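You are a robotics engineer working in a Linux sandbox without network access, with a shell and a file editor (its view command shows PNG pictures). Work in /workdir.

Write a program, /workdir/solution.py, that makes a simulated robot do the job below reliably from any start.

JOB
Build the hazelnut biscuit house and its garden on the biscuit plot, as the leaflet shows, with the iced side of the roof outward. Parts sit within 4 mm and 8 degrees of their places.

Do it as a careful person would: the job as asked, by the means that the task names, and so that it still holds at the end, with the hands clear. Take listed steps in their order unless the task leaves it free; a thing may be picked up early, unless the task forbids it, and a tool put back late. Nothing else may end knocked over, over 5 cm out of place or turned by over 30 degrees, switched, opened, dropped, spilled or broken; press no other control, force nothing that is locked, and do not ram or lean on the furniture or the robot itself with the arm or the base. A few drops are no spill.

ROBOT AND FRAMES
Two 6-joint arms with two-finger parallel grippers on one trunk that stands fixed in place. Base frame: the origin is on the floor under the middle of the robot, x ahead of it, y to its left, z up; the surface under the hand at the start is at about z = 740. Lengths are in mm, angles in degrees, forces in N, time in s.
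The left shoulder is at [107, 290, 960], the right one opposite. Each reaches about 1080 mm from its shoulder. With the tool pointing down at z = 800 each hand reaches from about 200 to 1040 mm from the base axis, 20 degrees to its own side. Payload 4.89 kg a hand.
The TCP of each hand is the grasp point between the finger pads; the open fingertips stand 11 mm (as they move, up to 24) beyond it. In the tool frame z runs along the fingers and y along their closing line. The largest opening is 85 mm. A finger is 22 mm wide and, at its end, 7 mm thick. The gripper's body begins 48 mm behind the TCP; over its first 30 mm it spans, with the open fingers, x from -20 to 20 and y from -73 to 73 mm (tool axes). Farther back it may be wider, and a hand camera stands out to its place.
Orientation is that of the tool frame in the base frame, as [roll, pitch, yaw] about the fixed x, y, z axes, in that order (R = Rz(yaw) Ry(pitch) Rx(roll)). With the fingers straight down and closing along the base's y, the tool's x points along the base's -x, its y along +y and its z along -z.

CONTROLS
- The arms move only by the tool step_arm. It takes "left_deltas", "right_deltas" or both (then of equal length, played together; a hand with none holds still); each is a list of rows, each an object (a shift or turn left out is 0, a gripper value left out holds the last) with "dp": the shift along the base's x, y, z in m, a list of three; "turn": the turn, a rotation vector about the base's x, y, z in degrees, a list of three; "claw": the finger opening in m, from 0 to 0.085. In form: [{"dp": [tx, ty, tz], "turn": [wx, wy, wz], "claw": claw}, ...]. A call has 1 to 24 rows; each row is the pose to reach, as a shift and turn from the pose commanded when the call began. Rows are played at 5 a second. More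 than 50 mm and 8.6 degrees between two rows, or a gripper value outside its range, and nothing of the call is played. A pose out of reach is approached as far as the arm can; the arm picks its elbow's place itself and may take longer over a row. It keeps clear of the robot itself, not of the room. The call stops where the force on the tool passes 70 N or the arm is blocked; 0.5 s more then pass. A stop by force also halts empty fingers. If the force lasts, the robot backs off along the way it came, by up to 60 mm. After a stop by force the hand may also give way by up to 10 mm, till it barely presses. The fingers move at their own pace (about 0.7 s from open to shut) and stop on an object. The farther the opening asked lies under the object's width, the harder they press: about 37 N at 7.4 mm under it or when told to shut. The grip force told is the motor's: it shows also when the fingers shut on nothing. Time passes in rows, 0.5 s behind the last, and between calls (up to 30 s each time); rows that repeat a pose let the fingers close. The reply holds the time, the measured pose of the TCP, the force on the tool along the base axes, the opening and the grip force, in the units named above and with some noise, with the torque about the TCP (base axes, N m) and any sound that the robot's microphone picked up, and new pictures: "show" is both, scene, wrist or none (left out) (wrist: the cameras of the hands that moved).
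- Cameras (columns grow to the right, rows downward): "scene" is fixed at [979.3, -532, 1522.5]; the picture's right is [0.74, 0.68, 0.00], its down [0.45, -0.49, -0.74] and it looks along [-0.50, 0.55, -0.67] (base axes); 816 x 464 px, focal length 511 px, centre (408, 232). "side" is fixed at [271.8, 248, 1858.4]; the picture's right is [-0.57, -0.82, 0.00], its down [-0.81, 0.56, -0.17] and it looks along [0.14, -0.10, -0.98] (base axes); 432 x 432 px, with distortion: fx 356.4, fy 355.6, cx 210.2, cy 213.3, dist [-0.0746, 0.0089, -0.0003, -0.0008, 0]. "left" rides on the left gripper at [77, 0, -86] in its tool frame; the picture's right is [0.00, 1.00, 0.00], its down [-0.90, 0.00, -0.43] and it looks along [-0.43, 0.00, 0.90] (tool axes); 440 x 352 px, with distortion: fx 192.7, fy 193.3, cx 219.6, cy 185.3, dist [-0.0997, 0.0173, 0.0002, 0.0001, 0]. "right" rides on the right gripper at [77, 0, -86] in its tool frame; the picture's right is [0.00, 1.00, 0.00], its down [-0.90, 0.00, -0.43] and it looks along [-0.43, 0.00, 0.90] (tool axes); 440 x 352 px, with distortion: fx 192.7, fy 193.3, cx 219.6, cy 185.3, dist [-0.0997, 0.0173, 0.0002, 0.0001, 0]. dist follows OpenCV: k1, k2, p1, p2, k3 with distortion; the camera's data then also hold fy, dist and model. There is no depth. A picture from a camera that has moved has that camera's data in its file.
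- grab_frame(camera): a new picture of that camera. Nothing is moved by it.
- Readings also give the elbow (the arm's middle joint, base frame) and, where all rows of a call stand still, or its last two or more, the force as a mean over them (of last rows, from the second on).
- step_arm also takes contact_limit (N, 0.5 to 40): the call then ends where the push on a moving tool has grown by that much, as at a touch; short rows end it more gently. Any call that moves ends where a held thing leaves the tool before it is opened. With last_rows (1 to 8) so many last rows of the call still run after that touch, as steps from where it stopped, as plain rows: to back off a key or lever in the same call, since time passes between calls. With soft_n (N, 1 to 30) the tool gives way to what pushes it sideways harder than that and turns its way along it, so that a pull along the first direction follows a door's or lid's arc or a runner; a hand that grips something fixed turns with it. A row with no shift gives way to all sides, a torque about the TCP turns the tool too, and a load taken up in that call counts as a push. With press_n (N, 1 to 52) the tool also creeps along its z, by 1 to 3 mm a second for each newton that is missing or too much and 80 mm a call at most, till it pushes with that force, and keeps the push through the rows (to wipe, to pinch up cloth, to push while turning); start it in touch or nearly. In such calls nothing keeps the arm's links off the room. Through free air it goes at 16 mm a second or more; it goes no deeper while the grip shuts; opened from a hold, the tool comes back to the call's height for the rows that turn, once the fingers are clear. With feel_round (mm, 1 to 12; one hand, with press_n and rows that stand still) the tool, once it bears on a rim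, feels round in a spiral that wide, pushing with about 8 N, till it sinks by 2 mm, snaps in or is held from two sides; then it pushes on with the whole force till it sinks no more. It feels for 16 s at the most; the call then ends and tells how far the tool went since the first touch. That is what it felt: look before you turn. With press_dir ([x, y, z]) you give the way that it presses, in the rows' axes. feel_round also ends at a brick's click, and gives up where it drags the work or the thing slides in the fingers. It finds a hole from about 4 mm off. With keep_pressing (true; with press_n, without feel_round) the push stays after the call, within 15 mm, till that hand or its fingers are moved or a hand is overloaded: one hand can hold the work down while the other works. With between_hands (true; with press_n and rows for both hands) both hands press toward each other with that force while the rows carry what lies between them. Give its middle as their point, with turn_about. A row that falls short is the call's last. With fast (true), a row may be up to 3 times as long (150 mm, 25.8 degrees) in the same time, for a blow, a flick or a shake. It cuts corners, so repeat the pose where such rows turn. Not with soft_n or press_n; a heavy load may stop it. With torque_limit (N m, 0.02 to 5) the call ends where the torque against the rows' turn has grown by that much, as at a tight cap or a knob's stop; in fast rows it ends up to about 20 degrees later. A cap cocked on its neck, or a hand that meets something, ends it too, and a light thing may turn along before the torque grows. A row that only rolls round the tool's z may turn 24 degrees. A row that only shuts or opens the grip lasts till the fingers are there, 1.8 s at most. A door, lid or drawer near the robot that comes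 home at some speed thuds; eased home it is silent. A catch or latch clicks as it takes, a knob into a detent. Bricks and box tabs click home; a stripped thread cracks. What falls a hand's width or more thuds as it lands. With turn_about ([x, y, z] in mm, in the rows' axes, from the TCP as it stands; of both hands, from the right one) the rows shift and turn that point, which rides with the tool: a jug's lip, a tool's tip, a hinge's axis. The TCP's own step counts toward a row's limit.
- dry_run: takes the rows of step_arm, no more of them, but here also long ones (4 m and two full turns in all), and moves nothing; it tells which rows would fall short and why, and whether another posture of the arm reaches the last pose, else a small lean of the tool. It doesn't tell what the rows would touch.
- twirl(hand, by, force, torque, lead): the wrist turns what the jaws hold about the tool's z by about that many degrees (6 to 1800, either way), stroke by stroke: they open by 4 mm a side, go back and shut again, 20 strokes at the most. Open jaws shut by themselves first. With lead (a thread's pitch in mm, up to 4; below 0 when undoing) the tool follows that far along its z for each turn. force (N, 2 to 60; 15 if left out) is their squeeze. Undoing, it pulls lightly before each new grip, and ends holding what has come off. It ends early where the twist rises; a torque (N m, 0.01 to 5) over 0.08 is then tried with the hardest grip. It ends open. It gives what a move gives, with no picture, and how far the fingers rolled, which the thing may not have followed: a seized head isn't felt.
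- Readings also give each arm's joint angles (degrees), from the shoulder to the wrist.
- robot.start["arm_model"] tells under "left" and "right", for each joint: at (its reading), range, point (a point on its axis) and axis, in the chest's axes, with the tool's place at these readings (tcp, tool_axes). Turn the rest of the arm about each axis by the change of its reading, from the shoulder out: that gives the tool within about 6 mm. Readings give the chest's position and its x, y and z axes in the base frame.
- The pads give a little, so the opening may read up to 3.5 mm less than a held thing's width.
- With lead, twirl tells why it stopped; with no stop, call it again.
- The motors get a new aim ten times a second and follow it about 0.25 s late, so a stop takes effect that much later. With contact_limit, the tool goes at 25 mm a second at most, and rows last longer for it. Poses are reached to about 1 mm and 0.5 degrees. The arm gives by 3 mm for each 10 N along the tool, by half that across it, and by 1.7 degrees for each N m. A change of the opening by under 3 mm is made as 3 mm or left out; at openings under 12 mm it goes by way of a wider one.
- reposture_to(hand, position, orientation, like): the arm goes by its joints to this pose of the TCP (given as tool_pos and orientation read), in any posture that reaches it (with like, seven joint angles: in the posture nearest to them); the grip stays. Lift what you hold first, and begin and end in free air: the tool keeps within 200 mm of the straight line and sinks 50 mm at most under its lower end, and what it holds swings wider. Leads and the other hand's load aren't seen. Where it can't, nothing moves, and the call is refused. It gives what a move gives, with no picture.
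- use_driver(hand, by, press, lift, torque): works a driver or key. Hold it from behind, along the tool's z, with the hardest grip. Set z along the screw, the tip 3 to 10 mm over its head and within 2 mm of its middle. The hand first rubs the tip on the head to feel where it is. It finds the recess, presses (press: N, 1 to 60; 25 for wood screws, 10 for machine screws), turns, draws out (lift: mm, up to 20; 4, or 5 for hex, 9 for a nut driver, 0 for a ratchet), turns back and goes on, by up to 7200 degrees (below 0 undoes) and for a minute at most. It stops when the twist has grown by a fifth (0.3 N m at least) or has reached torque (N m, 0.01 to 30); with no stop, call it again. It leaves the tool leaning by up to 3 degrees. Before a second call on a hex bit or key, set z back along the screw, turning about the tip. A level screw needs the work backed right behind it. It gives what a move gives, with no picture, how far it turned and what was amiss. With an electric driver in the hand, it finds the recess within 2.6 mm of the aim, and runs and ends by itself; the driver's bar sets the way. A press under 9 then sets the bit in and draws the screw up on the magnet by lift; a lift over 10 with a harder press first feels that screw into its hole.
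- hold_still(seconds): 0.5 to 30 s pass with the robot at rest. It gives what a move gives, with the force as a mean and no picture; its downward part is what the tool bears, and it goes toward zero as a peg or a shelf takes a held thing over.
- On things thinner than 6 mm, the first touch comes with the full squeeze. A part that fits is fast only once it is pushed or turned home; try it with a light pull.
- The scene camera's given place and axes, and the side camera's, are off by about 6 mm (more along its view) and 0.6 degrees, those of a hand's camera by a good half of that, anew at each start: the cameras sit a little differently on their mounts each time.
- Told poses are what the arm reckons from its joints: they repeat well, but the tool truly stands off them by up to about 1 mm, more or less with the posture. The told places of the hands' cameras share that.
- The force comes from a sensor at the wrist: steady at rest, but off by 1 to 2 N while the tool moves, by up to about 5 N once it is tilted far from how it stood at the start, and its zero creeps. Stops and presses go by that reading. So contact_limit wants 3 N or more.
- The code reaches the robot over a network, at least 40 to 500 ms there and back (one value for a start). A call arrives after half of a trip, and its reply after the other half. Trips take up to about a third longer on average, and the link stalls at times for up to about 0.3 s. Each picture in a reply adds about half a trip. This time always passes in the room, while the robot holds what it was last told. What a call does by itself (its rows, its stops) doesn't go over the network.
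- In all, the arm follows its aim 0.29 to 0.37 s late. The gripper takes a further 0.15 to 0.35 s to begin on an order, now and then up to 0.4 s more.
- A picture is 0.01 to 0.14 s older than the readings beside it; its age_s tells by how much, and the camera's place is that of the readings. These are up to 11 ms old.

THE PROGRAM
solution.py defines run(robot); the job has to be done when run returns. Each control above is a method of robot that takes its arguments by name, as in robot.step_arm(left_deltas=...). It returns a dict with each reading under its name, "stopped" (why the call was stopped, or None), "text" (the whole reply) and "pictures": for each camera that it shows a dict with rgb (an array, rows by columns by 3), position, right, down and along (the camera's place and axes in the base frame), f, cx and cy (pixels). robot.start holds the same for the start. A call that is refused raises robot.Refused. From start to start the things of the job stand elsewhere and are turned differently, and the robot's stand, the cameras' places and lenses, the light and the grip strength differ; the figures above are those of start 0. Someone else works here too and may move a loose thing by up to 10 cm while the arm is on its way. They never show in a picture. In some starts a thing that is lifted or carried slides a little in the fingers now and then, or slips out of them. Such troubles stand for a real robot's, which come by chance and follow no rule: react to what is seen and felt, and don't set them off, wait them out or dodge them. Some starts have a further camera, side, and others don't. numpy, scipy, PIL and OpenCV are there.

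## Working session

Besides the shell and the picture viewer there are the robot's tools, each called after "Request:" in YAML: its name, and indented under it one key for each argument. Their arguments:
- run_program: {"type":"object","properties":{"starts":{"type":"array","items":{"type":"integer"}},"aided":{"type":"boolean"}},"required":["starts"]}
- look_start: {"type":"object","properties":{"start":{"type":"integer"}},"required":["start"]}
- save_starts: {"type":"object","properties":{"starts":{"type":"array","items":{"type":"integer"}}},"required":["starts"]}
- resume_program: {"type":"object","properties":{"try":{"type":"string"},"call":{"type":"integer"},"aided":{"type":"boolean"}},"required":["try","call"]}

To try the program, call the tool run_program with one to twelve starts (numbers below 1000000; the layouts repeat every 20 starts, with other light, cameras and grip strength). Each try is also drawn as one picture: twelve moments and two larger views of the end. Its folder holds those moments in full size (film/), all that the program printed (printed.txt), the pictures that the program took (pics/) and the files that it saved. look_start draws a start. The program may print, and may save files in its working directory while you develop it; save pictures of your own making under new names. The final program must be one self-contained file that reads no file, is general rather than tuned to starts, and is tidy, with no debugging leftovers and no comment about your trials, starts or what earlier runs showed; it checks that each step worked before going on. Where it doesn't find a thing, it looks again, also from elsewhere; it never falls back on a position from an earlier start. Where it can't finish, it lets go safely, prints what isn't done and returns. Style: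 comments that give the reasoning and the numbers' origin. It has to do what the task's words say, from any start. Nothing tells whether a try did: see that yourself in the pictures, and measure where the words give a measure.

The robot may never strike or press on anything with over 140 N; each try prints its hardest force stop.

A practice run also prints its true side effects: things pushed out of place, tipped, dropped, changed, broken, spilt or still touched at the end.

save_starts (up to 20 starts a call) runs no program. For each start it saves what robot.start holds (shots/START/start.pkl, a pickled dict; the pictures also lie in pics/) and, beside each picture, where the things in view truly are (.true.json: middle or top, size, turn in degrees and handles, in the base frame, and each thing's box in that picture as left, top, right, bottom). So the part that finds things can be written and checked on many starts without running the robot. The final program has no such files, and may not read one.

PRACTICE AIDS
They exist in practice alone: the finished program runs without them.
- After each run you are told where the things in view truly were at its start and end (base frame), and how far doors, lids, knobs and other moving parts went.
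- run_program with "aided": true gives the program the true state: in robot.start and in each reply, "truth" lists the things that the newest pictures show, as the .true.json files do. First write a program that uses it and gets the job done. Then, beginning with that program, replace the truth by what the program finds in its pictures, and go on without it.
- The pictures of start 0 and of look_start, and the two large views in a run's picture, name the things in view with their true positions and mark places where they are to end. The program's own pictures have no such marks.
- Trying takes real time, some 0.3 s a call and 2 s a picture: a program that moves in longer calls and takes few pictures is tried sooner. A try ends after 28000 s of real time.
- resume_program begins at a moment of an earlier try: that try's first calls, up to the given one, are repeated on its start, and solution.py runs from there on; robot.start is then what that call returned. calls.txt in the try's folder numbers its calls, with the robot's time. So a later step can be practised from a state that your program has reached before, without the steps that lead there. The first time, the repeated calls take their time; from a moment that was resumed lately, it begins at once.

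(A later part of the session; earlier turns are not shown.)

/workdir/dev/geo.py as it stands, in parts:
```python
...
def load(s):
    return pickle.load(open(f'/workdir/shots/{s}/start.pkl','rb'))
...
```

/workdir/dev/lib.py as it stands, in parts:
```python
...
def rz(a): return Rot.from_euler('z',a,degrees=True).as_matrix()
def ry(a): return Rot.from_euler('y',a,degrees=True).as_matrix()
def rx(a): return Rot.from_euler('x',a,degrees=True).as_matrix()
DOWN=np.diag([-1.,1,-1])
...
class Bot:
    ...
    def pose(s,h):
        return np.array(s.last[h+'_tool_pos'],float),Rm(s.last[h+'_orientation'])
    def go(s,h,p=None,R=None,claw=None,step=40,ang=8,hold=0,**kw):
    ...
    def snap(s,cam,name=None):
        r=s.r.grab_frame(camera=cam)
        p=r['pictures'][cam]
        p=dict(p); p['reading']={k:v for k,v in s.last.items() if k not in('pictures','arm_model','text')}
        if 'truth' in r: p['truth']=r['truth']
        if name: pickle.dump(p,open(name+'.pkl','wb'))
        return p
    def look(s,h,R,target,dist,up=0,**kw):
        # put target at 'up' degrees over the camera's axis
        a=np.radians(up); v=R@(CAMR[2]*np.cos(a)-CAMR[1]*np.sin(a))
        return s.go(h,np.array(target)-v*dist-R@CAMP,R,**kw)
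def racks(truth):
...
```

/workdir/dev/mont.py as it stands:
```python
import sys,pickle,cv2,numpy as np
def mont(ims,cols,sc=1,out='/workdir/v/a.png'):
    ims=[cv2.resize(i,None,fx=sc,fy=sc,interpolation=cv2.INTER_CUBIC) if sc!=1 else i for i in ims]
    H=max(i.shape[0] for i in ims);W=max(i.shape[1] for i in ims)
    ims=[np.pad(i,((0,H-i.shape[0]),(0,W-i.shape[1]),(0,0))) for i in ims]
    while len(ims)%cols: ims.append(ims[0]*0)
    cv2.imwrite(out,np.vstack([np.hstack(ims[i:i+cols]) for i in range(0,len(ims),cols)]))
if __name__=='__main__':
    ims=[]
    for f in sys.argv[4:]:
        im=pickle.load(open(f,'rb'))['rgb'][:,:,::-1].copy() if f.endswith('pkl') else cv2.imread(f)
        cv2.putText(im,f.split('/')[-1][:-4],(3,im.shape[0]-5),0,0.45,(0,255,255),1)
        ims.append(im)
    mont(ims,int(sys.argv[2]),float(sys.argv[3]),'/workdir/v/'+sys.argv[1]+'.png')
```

View /workdir/start0/pics/000_scene.png

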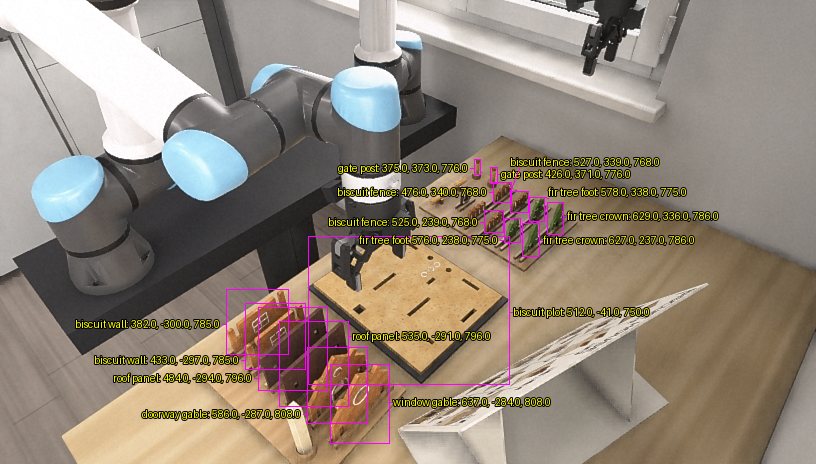

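View /workdir/v/b.png

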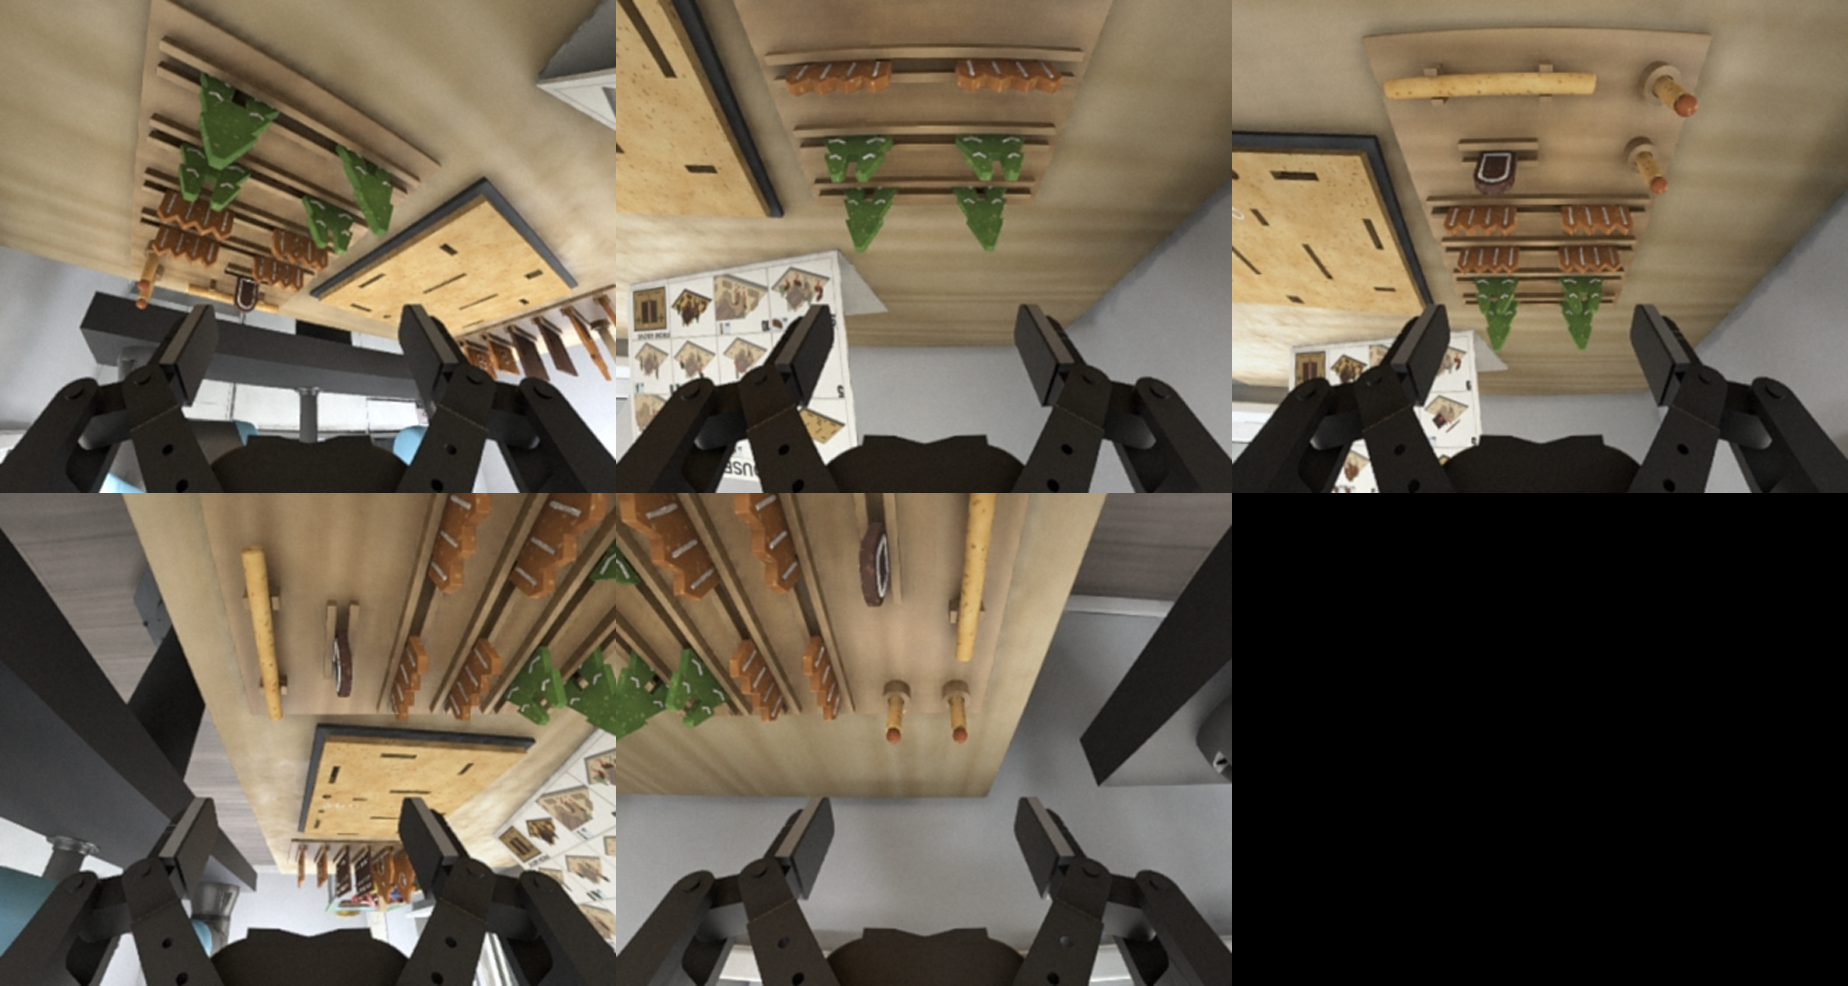

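View /workdir/v/leaf1.png

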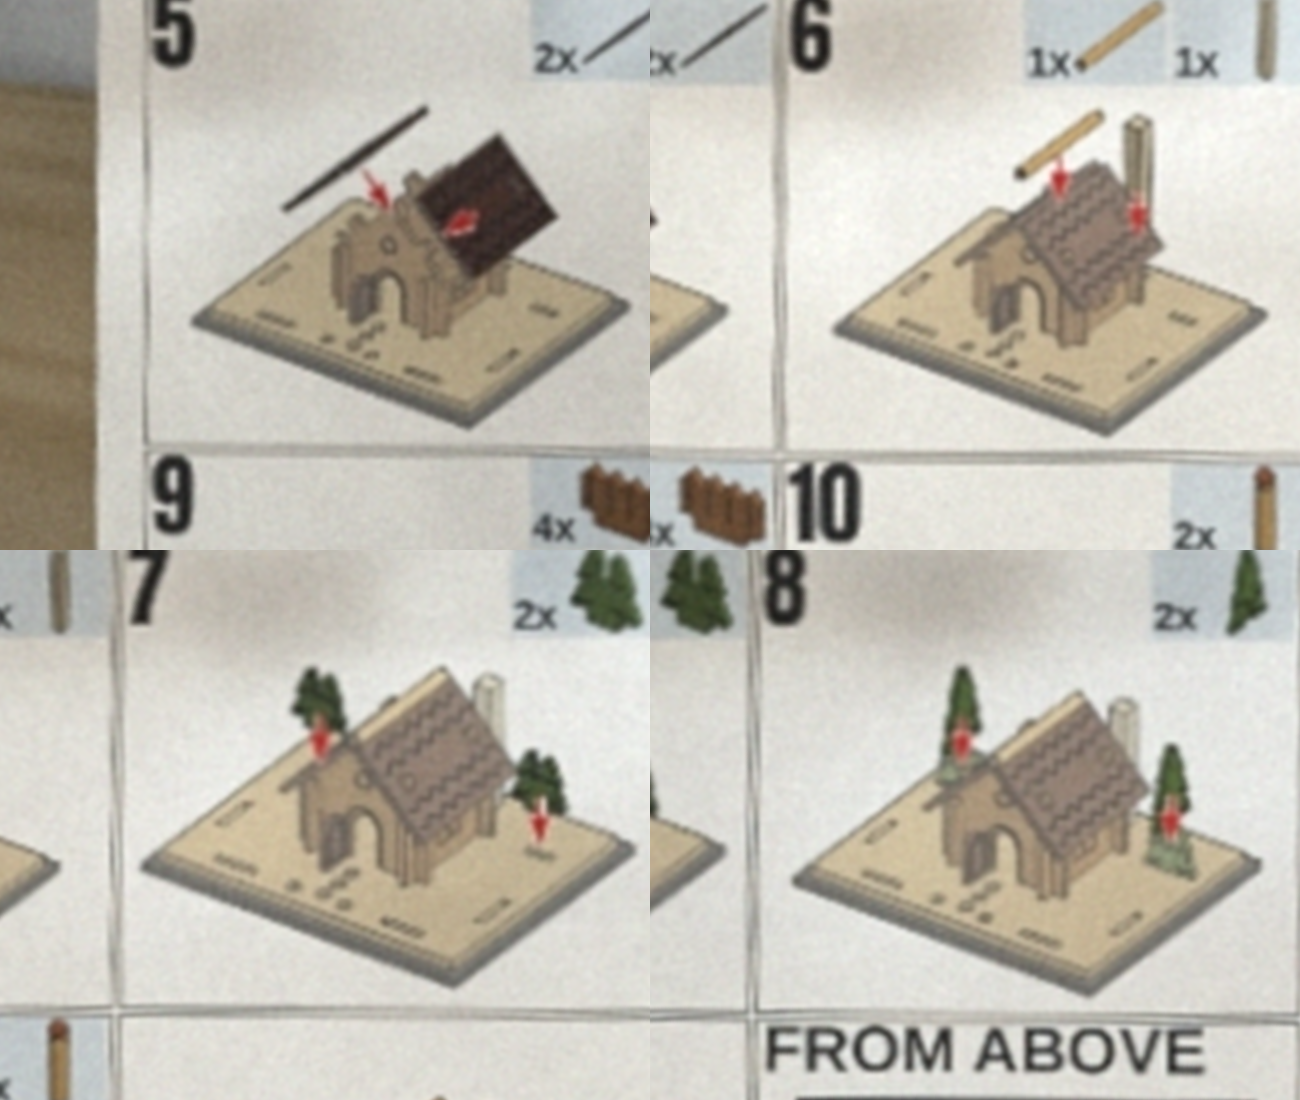

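```bash
cd /workdir; R=runs/004_start1; python3 dev/mont.py a 4 1.1 $R/wall_above.pkl $R/wall_own.pkl $R/gd_above.pkl $R/gd_own.pkl $R/roof_above.pkl $R/roof_own.pkl $R/fence_above.pkl $R/fence_own.pkl $R/foot_own.pkl $R/crown_own.pkl $R/door_own.pkl $R/post_own.pkl $R/wall_show0.pkl $R/gd_show0.pkl $R/roof_show0.pkl $R/crown_show0.pkl; ls $R | head -100
```

```text
cal_left_0.pkl
cal_left_1.pkl
cal_left_2.pkl
cal_left_3.pkl
cal_left_4.pkl
cal_left_5.pkl
cal_left_6.pkl
cal_right_0.pkl
cal_right_1.pkl
cal_right_2.pkl
cal_right_3.pkl
cal_right_4.pkl
cal_right_5.pkl
cal_right_6.pkl
calls.txt
chim_above.pkl
chim_open.pkl
chim_own.pkl
chim_show0.pkl
chim_show1.pkl
chim_shut.pkl
chim_up.pkl
crown_above.pkl
crown_open.pkl
crown_own.pkl
crown_show0.pkl
crown_show1.pkl
crown_shut.pkl
crown_up.pkl
door_above.pkl
door_open.pkl
door_own.pkl
door_show0.pkl
door_show1.pkl
door_shut.pkl
door_up.pkl
fence_above.pkl
fence_open.pkl
fence_own.pkl
fence_show0.pkl
fence_show1.pkl
fence_shut.pkl
fence_up.pkl
film
film.png
foot_above.pkl
foot_open.pkl
foot_own.pkl
foot_show0.pkl
foot_show1.pkl
foot_shut.pkl
foot_up.pkl
gd_above.pkl
gd_open.pkl
gd_own.pkl
gd_show0.pkl
gd_show1.pkl
gd_shut.pkl
gd_up.pkl
gw_above.pkl
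gw_open.pkl
gw_own.pkl
gw_show0.pkl
gw_show1.pkl
gw_shut.pkl
gw_up.pkl
pics
post_above.pkl
post_open.pkl
post_own.pkl
post_show0.pkl
post_show1.pkl
post_shut.pkl
post_up.pkl
printed.txt
roll_above.pkl
roll_open.pkl
roll_own.pkl
roll_show0.pkl
roll_show1.pkl
roll_shut.pkl
roll_up.pkl
roof_above.pkl
roof_open.pkl
roof_own.pkl
roof_show0.pkl
roof_show1.pkl
roof_shut.pkl
roof_up.pkl
solution.py
wall_above.pkl
wall_open.pkl
wall_own.pkl
wall_show0.pkl
wall_show1.pkl
wall_shut.pkl
wall_up.pkl
```

View /workdir/v/a.png

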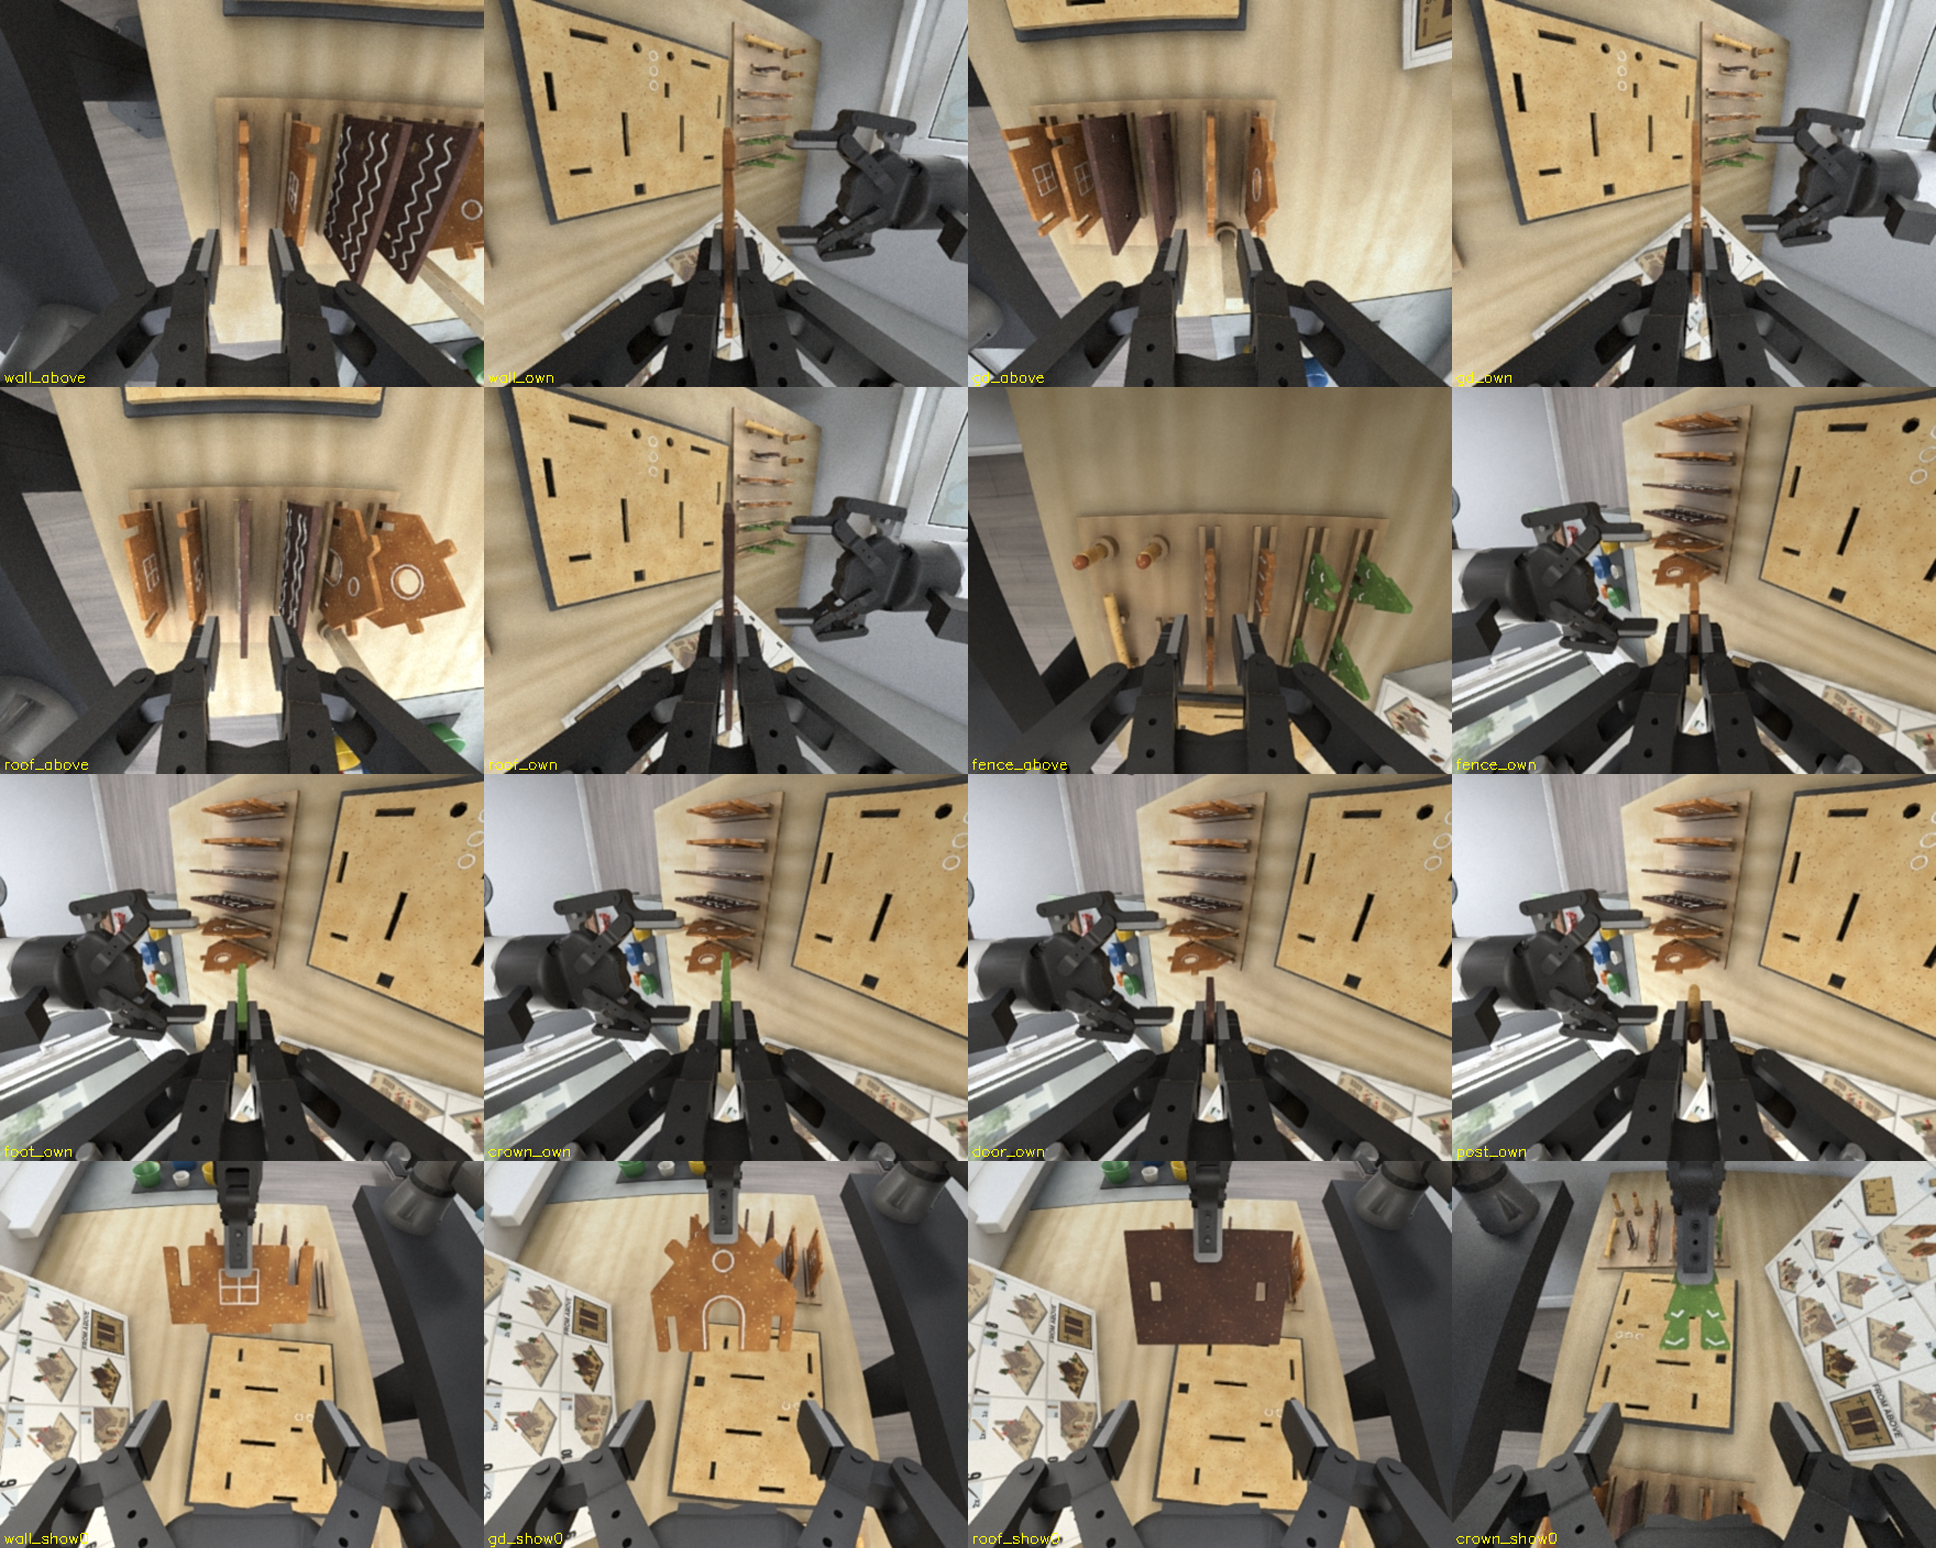

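```bash
cd /workdir; cat runs/004_start1/solution.py; python3 -c "
import pickle,numpy as np
s=pickle.load(open('shots/0/start.pkl','rb'))
print(s.keys())
import pprint
for h in ('left','right'):
    m=s['arm_model'][h]
    print(h,{k:v for k,v in m.items() if k!='joints'})
    for j in m.get('joints',[]): print(j)
for i in range(20):
    s=pickle.load(open(f'shots/{i}/start.pkl','rb'))
    print(i,np.round(s['pictures']['scene']['position']),round(s['pictures']['scene']['f']),'side' in s['pictures'],np.round(s['left_tool_pos']),np.round(s['right_tool_pos']),s['chest position'])
"; head -c 900 shots/0/pics/*scene.true.json
```

```text
import sys, os
exec(open('/workdir/dev/lib.py').read())
def run(robot):
    b=Bot(robot)
    park={'left':[400,480,1080],'right':[400,-480,1080]}
    c=np.array([471,86,760.])
    for h,o in (('right','left'),('left','right')):
        b.go(o,park[o],DOWN)
        for k,(yaw,tilt,roll,dist) in enumerate([(0,0,0,280),(-90,0,0,240),(0,25,0,280),(0,-20,0,280),(0,0,25,280),(0,0,-25,280),(90,0,0,240)]):
            b.look(h,rz(yaw)@ry(tilt)@rx(roll)@DOWN,c,dist,up=20,hold=2); b.snap(h,f'cal_{h}_{k}')
        b.go(h,[500,park[h][1]/2,1050],DOWN)
    A=lambda x,y,z: np.array([455,-227.3,z])+rz(-5.7)@[x,y,0]
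    B=lambda x,y,z: np.array([448.5,385,z])+[x,y,0]
    jobs=[('right','wall',A(-127.5,0,822),-5.7,30),('right','gd',A(76.5,0,866),-5.7,30),('right','gw',A(127.5,0,866),-5.7,30),('right','roof',A(-25.5,0,845),-5.7,30),('right','chim',A(97,-102,870),-5.7,40),
      ('left','fence',B(-25.5,50,794),0,28),('left','foot',B(76.5,50,802),0,28),('left','crown',B(127.5,50,818),0,28),('left','door',B(-76.5,-32,802),0,28),('left','post',B(-127.5,80,804),0,32),('left','roll',B(-127.5,-32,784),0,30)]
    for h,name,p,yaw,op in jobs:
        o='left' if h=='right' else 'right'; sg=1 if h=='right' else -1
        R=rz(yaw-90)@DOWN
        if b.pose(o)[0][1]*sg<200: b.go(o,[520,250*sg,1080])
        b.go(h,[p[0],p[1],1020],R,claw=op)
        b.go(h,p+[0,0,70],R,hold=2); b.snap(h,name+'_above')
        r=b.go(h,p,R,step=10,contact_limit=6); print(name,'down',r[h+'_tool_pos'],p.round(1),r['stopped'])
        b.snap(h,name+'_open')
        r=b.go(h,claw=0,hold=5); print('grip',r[h+'_gripper_width'],r[h+'_gripper_force'],r[h+'_force'],r[h+'_ft_torque'],r[h+'_tool_pos'])
        b.snap(h,name+'_shut')
        pg,Rg=b.pose(h)
        b.go(h,pg+[0,0,30],R,step=10); r=b.go(h,[p[0],p[1],1020],R); print('up',r[h+'_gripper_width'],r[h+'_gripper_force'],r[h+'_force'])
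        b.snap(h,name+'_up')
        Rs=rx(45*sg)@DOWN; ps=np.array([520,-20*sg,1020.])
        b.go(h,ps,Rs,hold=2)
        mid=ps+Rs[:,2]*{'wall':37,'gd':60,'gw':60,'roof':48,'chim':60}.get(name,28)
        Ro=rx(-45*sg)@rz(90*sg)@DOWN
        for k,(d,up) in enumerate([(150,20),(135,20)] if h=='left' else [(190,20),(150,20)]):
            b.look(o,Ro,mid,d,up=up,hold=2); p1=b.snap(o,f'{name}_show{k}')
        b.snap(h,name+'_own')
        b.go(o,b.pose(o)[0]-Ro[:,2]*100+[0,100*sg,0],Ro)
        b.go(h,[p[0],p[1],1020],R); b.go(h,pg+[0,0,25],R,hold=2)
        r=b.go(h,pg,R,step=5,contact_limit=6); print('back',r[h+'_tool_pos'],pg,r['stopped'])
        b.go(h,claw=op,hold=3); b.go(h,[p[0],p[1],1020],R)
        if name=='chim': b.go(h,park[h],DOWN,claw=85); b.go(o,[450,350,1080],DOWN)
dict_keys(['stopped', 'text', 'clock', 'left_tool_pos', 'left_orientation', 'left_force', 'left_ft_torque', 'left_gripper_width', 'left_gripper_force', 'left_joint angles', 'left_elbow', 'right_tool_pos', 'right_orientation', 'right_force', 'right_ft_torque', 'right_gripper_width', 'right_gripper_force', 'right_joint angles', 'right_elbow', 'chest position', 'chest axes', 'pictures', 'arm_model'])
left {'at': [-19.93, 2.64, 0.0, 94.96, 97.58, 90.01, -19.93], 'range': [[-170.0, 170.0], [-95.0, 112.0], [0.0, 0.0], [2.0, 164.0], [-66.0, 273.0], [-170.0, 170.0], [-175.0, 175.0]], 'point': [[60.0, 420.0, 0.0], [107.0, 290.3, 0.0], [107.0, 290.3, 0.0], [80.8, 420.1, 424.5], [446.1, 552.5, 372.7], [489.4, 433.1, 372.7], [583.3, 467.2, 272.7]], 'axis': [[0.0, 0.0, -1.0], [-0.3409, 0.9401, 0.0], [0.0, 0.0, 0.0], [-0.3409, 0.9401, 0.0], [0.3409, -0.9401, 0.0], [0.9401, 0.3409, -0.0003], [0.0004, -0.0001, 1.0]], 'slides': [False, False, False, False, False, False, False], 'tcp': [583.3, 467.2, 130.6],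 'tool_axes': [[-1.0, 0.0, 0.0004], [0.0, 1.0, 0.0001], [-0.0004, 0.0001, -1.0]]}
right {'at': [10.69, 12.98, 0.0, 98.18, 111.28, 89.85, 10.43], 'range': [[-170.0, 170.0], [-95.0, 112.0], [0.0, 0.0], [2.0, 164.0], [-66.0, 273.0], [-170.0, 170.0], [-175.0, 175.0]], 'point': [[60.0, -420.0, 0.0], [34.4, -284.4, 0.0], [34.4, -284.4, 0.0], [152.5, -395.4, 414.1], [511.7, -327.6, 272.7], [488.2, -202.8, 272.7], [586.6, -184.0, 172.9]], 'axis': [[0.0, 0.0, 1.0], [-0.1854, 0.9827, 0.0], [0.0, 0.0, 0.0], [-0.1854, 0.9827, 0.0], [0.1854, -0.9827, 0.0], [-0.9827, -0.1854, -0.0021], [0.0016, 0.003, -1.0]], 'slides': [False, False, False, False, False, False, False], 'tcp': [586.8, -183.6, 30.8], 'tool_axes': [[-1.0, -0.0045, -0.0016], [-0.0045, 1.0, 0.003], [0.0016, 0.003, -1.0]]}
0 [ 979. -532. 1522.] 511 True [ 583.  468. 1091.] [ 587. -183.  991.] [0.1, 0.0, 960.1]
1 [ 396. -654. 1465.] 533 True [461. 524. 987.] [ 560.    7. 1073.] [0.1, 0.1, 959.9]
2 [  141. -1129.  1553.] 637 True [ 561.  296. 1080.] [ 531. -178. 1024.] [-0.1, 0.2, 960.0]
3 [1024. -238. 1676.] 432 True [ 511.  231. 1090.] [ 546. -126. 1004.] [-0.1, -0.2, 960.0]
4 [ 928. -446. 1689.] 460 True [ 617.  346. 1033.] [ 645. -271.  983.] [-0.1, -0.1, 960.0]
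5 [ 258. -762. 1491.] 637 True [ 552.  276. 1019.] [ 592. -163. 1050.] [-0.0, -0.0, 960.0]
6 [ 260. -662. 1535.] 637 True [ 531.  392. 1088.] [ 559.  -48. 1082.] [0.0, -0.1, 960.0]
7 [  68.  385. 1634.] 478 True [ 516.  303. 1012.] [ 560. -242. 1008.] [0.0, -0.1, 960.1]
8 [ 828. -610. 1637.] 461 True [ 640.  466. 1017.] [ 548. -117. 1050.] [0.0, -0.2, 959.8]
9 [ 318. -848. 1442.] 533 True [ 518.  215. 1080.] [ 546. -127. 1032.] [-0.1, 0.1, 960.1]
10 [ 909. -458. 1680.] 461 True [ 552.  365. 1043.] [ 557.  -62. 1054.] [-0.2, -0.0, 960.1]
11 [1152. -733. 1772.] 637 True [ 637.  317. 1024.] [ 546. -127. 1039.] [-0.0, 0.0, 960.1]
12 [1092. -439. 1726.] 478 True [676. 415. 987.] [ 643. -152. 1044.] [-0.2, 0.1, 959.9]
13 [ 966.  389. 1626.] 534 True [ 573.  264. 1068.] [ 671. -248. 1042.] [-0.1, -0.1, 959.8]
14 [1031. -175. 1664.] 481 True [566. 431. 988.] [ 561.    3. 1035.] [0.0, -0.0, 960.1]
15 [ 122.  394. 1722.] 499 True [ 552.  346. 1004.] [ 586. -188. 1058.] [-0.1, -0.0, 959.9]
16 [ 355. -694. 1469.] 590 True [ 594.  463. 1077.] [ 560.  -31. 1067.] [-0.1, -0.2, 960.2]
17 [ 956. -432. 1542.] 447 True [ 561.  556. 1084.] [ 561.    3. 1020.] [0.0, 0.1, 959.9]
18 [  26. -666. 1402.] 637 True [ 487.  354. 1052.] [ 559.  -36. 1085.] [-0.1, -0.1, 960.0]
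19 [1035. -450. 1549.] 479 True [698. 383. 990.] [ 663. -172.  982.] [0.0, 0.1, 960.0]
{"time_s": 0.0, "things": [{"name": "biscuit plot", "centre": [512.0, -41.0, 750.0], "size": [320.0, 260.0, 20.0], "yaw": 179.0, "tilt": 0, "foot_top_z": [740.0, 760.0], "box": [308, 236, 509, 384]}, {"name": "biscuit wall", "centre": [382.0, -300.0, 785.0], "size": [124.0, 7.0, 74.0], "yaw": -86.0, "tilt": 0, "foot_top_z": [748.0, 822.0], "box": [226, 289, 288, 354]}, {"name": "window gable", "centre": [637.0, -284.0, 808.0], "size": [128.0, 7.0, 120.0], "yaw": -86.0, "tilt": 0, "foot_top_z": [748.0, 868.0], "box": [330, 364, 389, 443]}, {"name": "roof panel", "centre": [535.0, -291.0, 796.0], "size": [97.0, 136.0, 7.0], "yaw": 70.0, "tilt": 90, "foot_top_z": [748.0, 845.0], "box": [279, 321, 348, 406]}, {"name": "fir tree foot", "centre": [578.0, 338.0, 775.0], "size": [52.0, 7.0, 55.0], "yaw": -91.0, "tilt": 0, "foot_top_z": [748.0, 803.0], "box": [529, 197, 544, 221]}, {"name": "fir 
```

```bash
cd /workdir; cat > solution.py <<'EOF'
import sys, os
exec(open('/workdir/dev/lib.py').read())
def run(robot):
    b=Bot(robot)
    tr=robot.start['truth']
    A,ya,B,yb=racks(tr)
    c=np.array([t['centre'] for t in tr if t['name']=='biscuit plot'][0]); c[2]=760
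    park={'left':[430,420,1080],'right':[430,-420,1080]}
    for h in park: b.go(h,park[h],DOWN)
    for h,o in (('right','left'),('left','right')):
        for k,(yaw,tilt,roll,dist) in enumerate([(0,0,0,290),(-90,0,0,260),(0,20,0,290),(90,0,0,260)]):
            b.look(h,rz(yaw)@ry(tilt)@rx(roll)@DOWN,c,dist,up=20,hold=2); b.snap(h,f'cal_{h}_{k}')
        b.go(h,park[h],DOWN)
    jobs=[('right','wall0',A,(-127.5,0,822)),('right','wall1',A,(-76.5,0,822)),('right','gd',A,(76.5,0,866)),('right','gw',A,(127.5,0,866)),('right','roof0',A,(-25.5,0,852)),('right','roof1',A,(25.5,0,852)),
      ('left','door',B,(-76.5,-35,802)),('left','foot0',B,(76.5,-50,804)),('left','foot1',B,(76.5,50,804)),('left','crown0',B,(127.5,-50,818)),('left','crown1',B,(127.5,50,818)),
      ('left','fence0',B,(-25.5,-50,794)),('left','fence1',B,(-25.5,50,794)),('left','fence2',B,(25.5,-50,794)),('left','fence3',B,(25.5,50,794)),('left','post0',B,(-127.5,80,804)),('left','post1',B,(-76.5,80,804))]
    def near(p,tr):
        ts=[t for t in tr if 'plot' not in t['name']]
        if not ts: return None
        t=min(ts,key=lambda t:np.linalg.norm(np.array(t['centre'])-p)); return t
    for h,name,F,q in jobs:
        o='left' if h=='right' else 'right'; sg=1 if h=='right' else -1
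        p=F(*q); yaw=ya if F is A else yb
        R=rz(yaw-90)@DOWN
        b.go(h,[p[0],p[1],980],R,claw=30)
        b.go(h,p+[0,0,70],R,hold=2); pic=b.snap(h,name+'_above')
        t=near(p-[0,0,35],pic['truth'])
        off=np.array(t['centre'][:2])-p[:2]
        print(name,'t',round(b.last['clock']),'nearest',t['name'],off.round(0),t['tilt'])
        if name!='door' and np.linalg.norm(off)>6: print('  MOVED?',[(t['name'],t['centre'],t['yaw'],t['tilt']) for t in pic['truth']]); b.go(h,[p[0],p[1],980],R); continue
        r=b.go(h,p,R,step=10,contact_limit=6)
        r=b.go(h,claw=0,hold=5)
        pg,Rg=b.pose(h)
        def state(tag):
            pic=b.snap(h,name+'_'+tag); P,Rr=b.pose(h); t=near(P+Rr[:,2]*35,pic['truth'])
            print('   ',tag,round(b.last['clock'],1),'w',b.last[h+'_gripper_width'],'F',b.last[h+'_gripper_force'],t and (t['name'],(Rr.T@(np.array(t['centre'])-P)).round(1),t['tilt']))
            if b.last[h+'_gripper_width']<2 or b.last['stopped']:
                print('    LOST',b.last['text'][:600],P); return False
            return True
        def carry():
            if not state('shut'): return
            for P in (pg+[0,0,30],[p[0],p[1],1000]):
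                b.go(h,P,R,step=15)
                if b.last['stopped']: return state('lost')
            if not state('up'): return
            S=np.array([min(c[0],560),c[1],1000.])
            b.go(h,S,DOWN,hold=2)
            if b.last['stopped']: return state('lost')
            b.look(o,rx(-60*sg)@rz(90*sg)@DOWN,S-[0,0,45 if h=='right' else 25],190,up=20,hold=2); b.snap(o,name+'_show')
            if not state('own'): return
            b.go(o,park[o],DOWN)
            b.go(h,[p[0],p[1],1000],R)
            if b.last['stopped']: return state('lost')
            b.go(h,pg+[0,0,25],R,hold=2)
            if not state('back'): return
            r=b.go(h,pg,R,step=5,contact_limit=6)
            return True
        if not carry():
            b.go(h,claw=30,hold=2); pp=b.pose(h)[0]; b.go(h,[pp[0],pp[1],1000]); pic=b.snap(h,name+'_after'); print('   after',[(t['name'],t['centre'],t['tilt']) for t in pic['truth'] if t['tilt'] not in (0,90) or name[:4] in t['name']])
            b.go(o,park[o],DOWN)
            continue
        b.go(h,claw=30,hold=3); b.go(h,[p[0],p[1],980],R)
        if name=='roof1': b.go(h,park[h],DOWN,claw=85)
EOF
```

```text
(no output)
```

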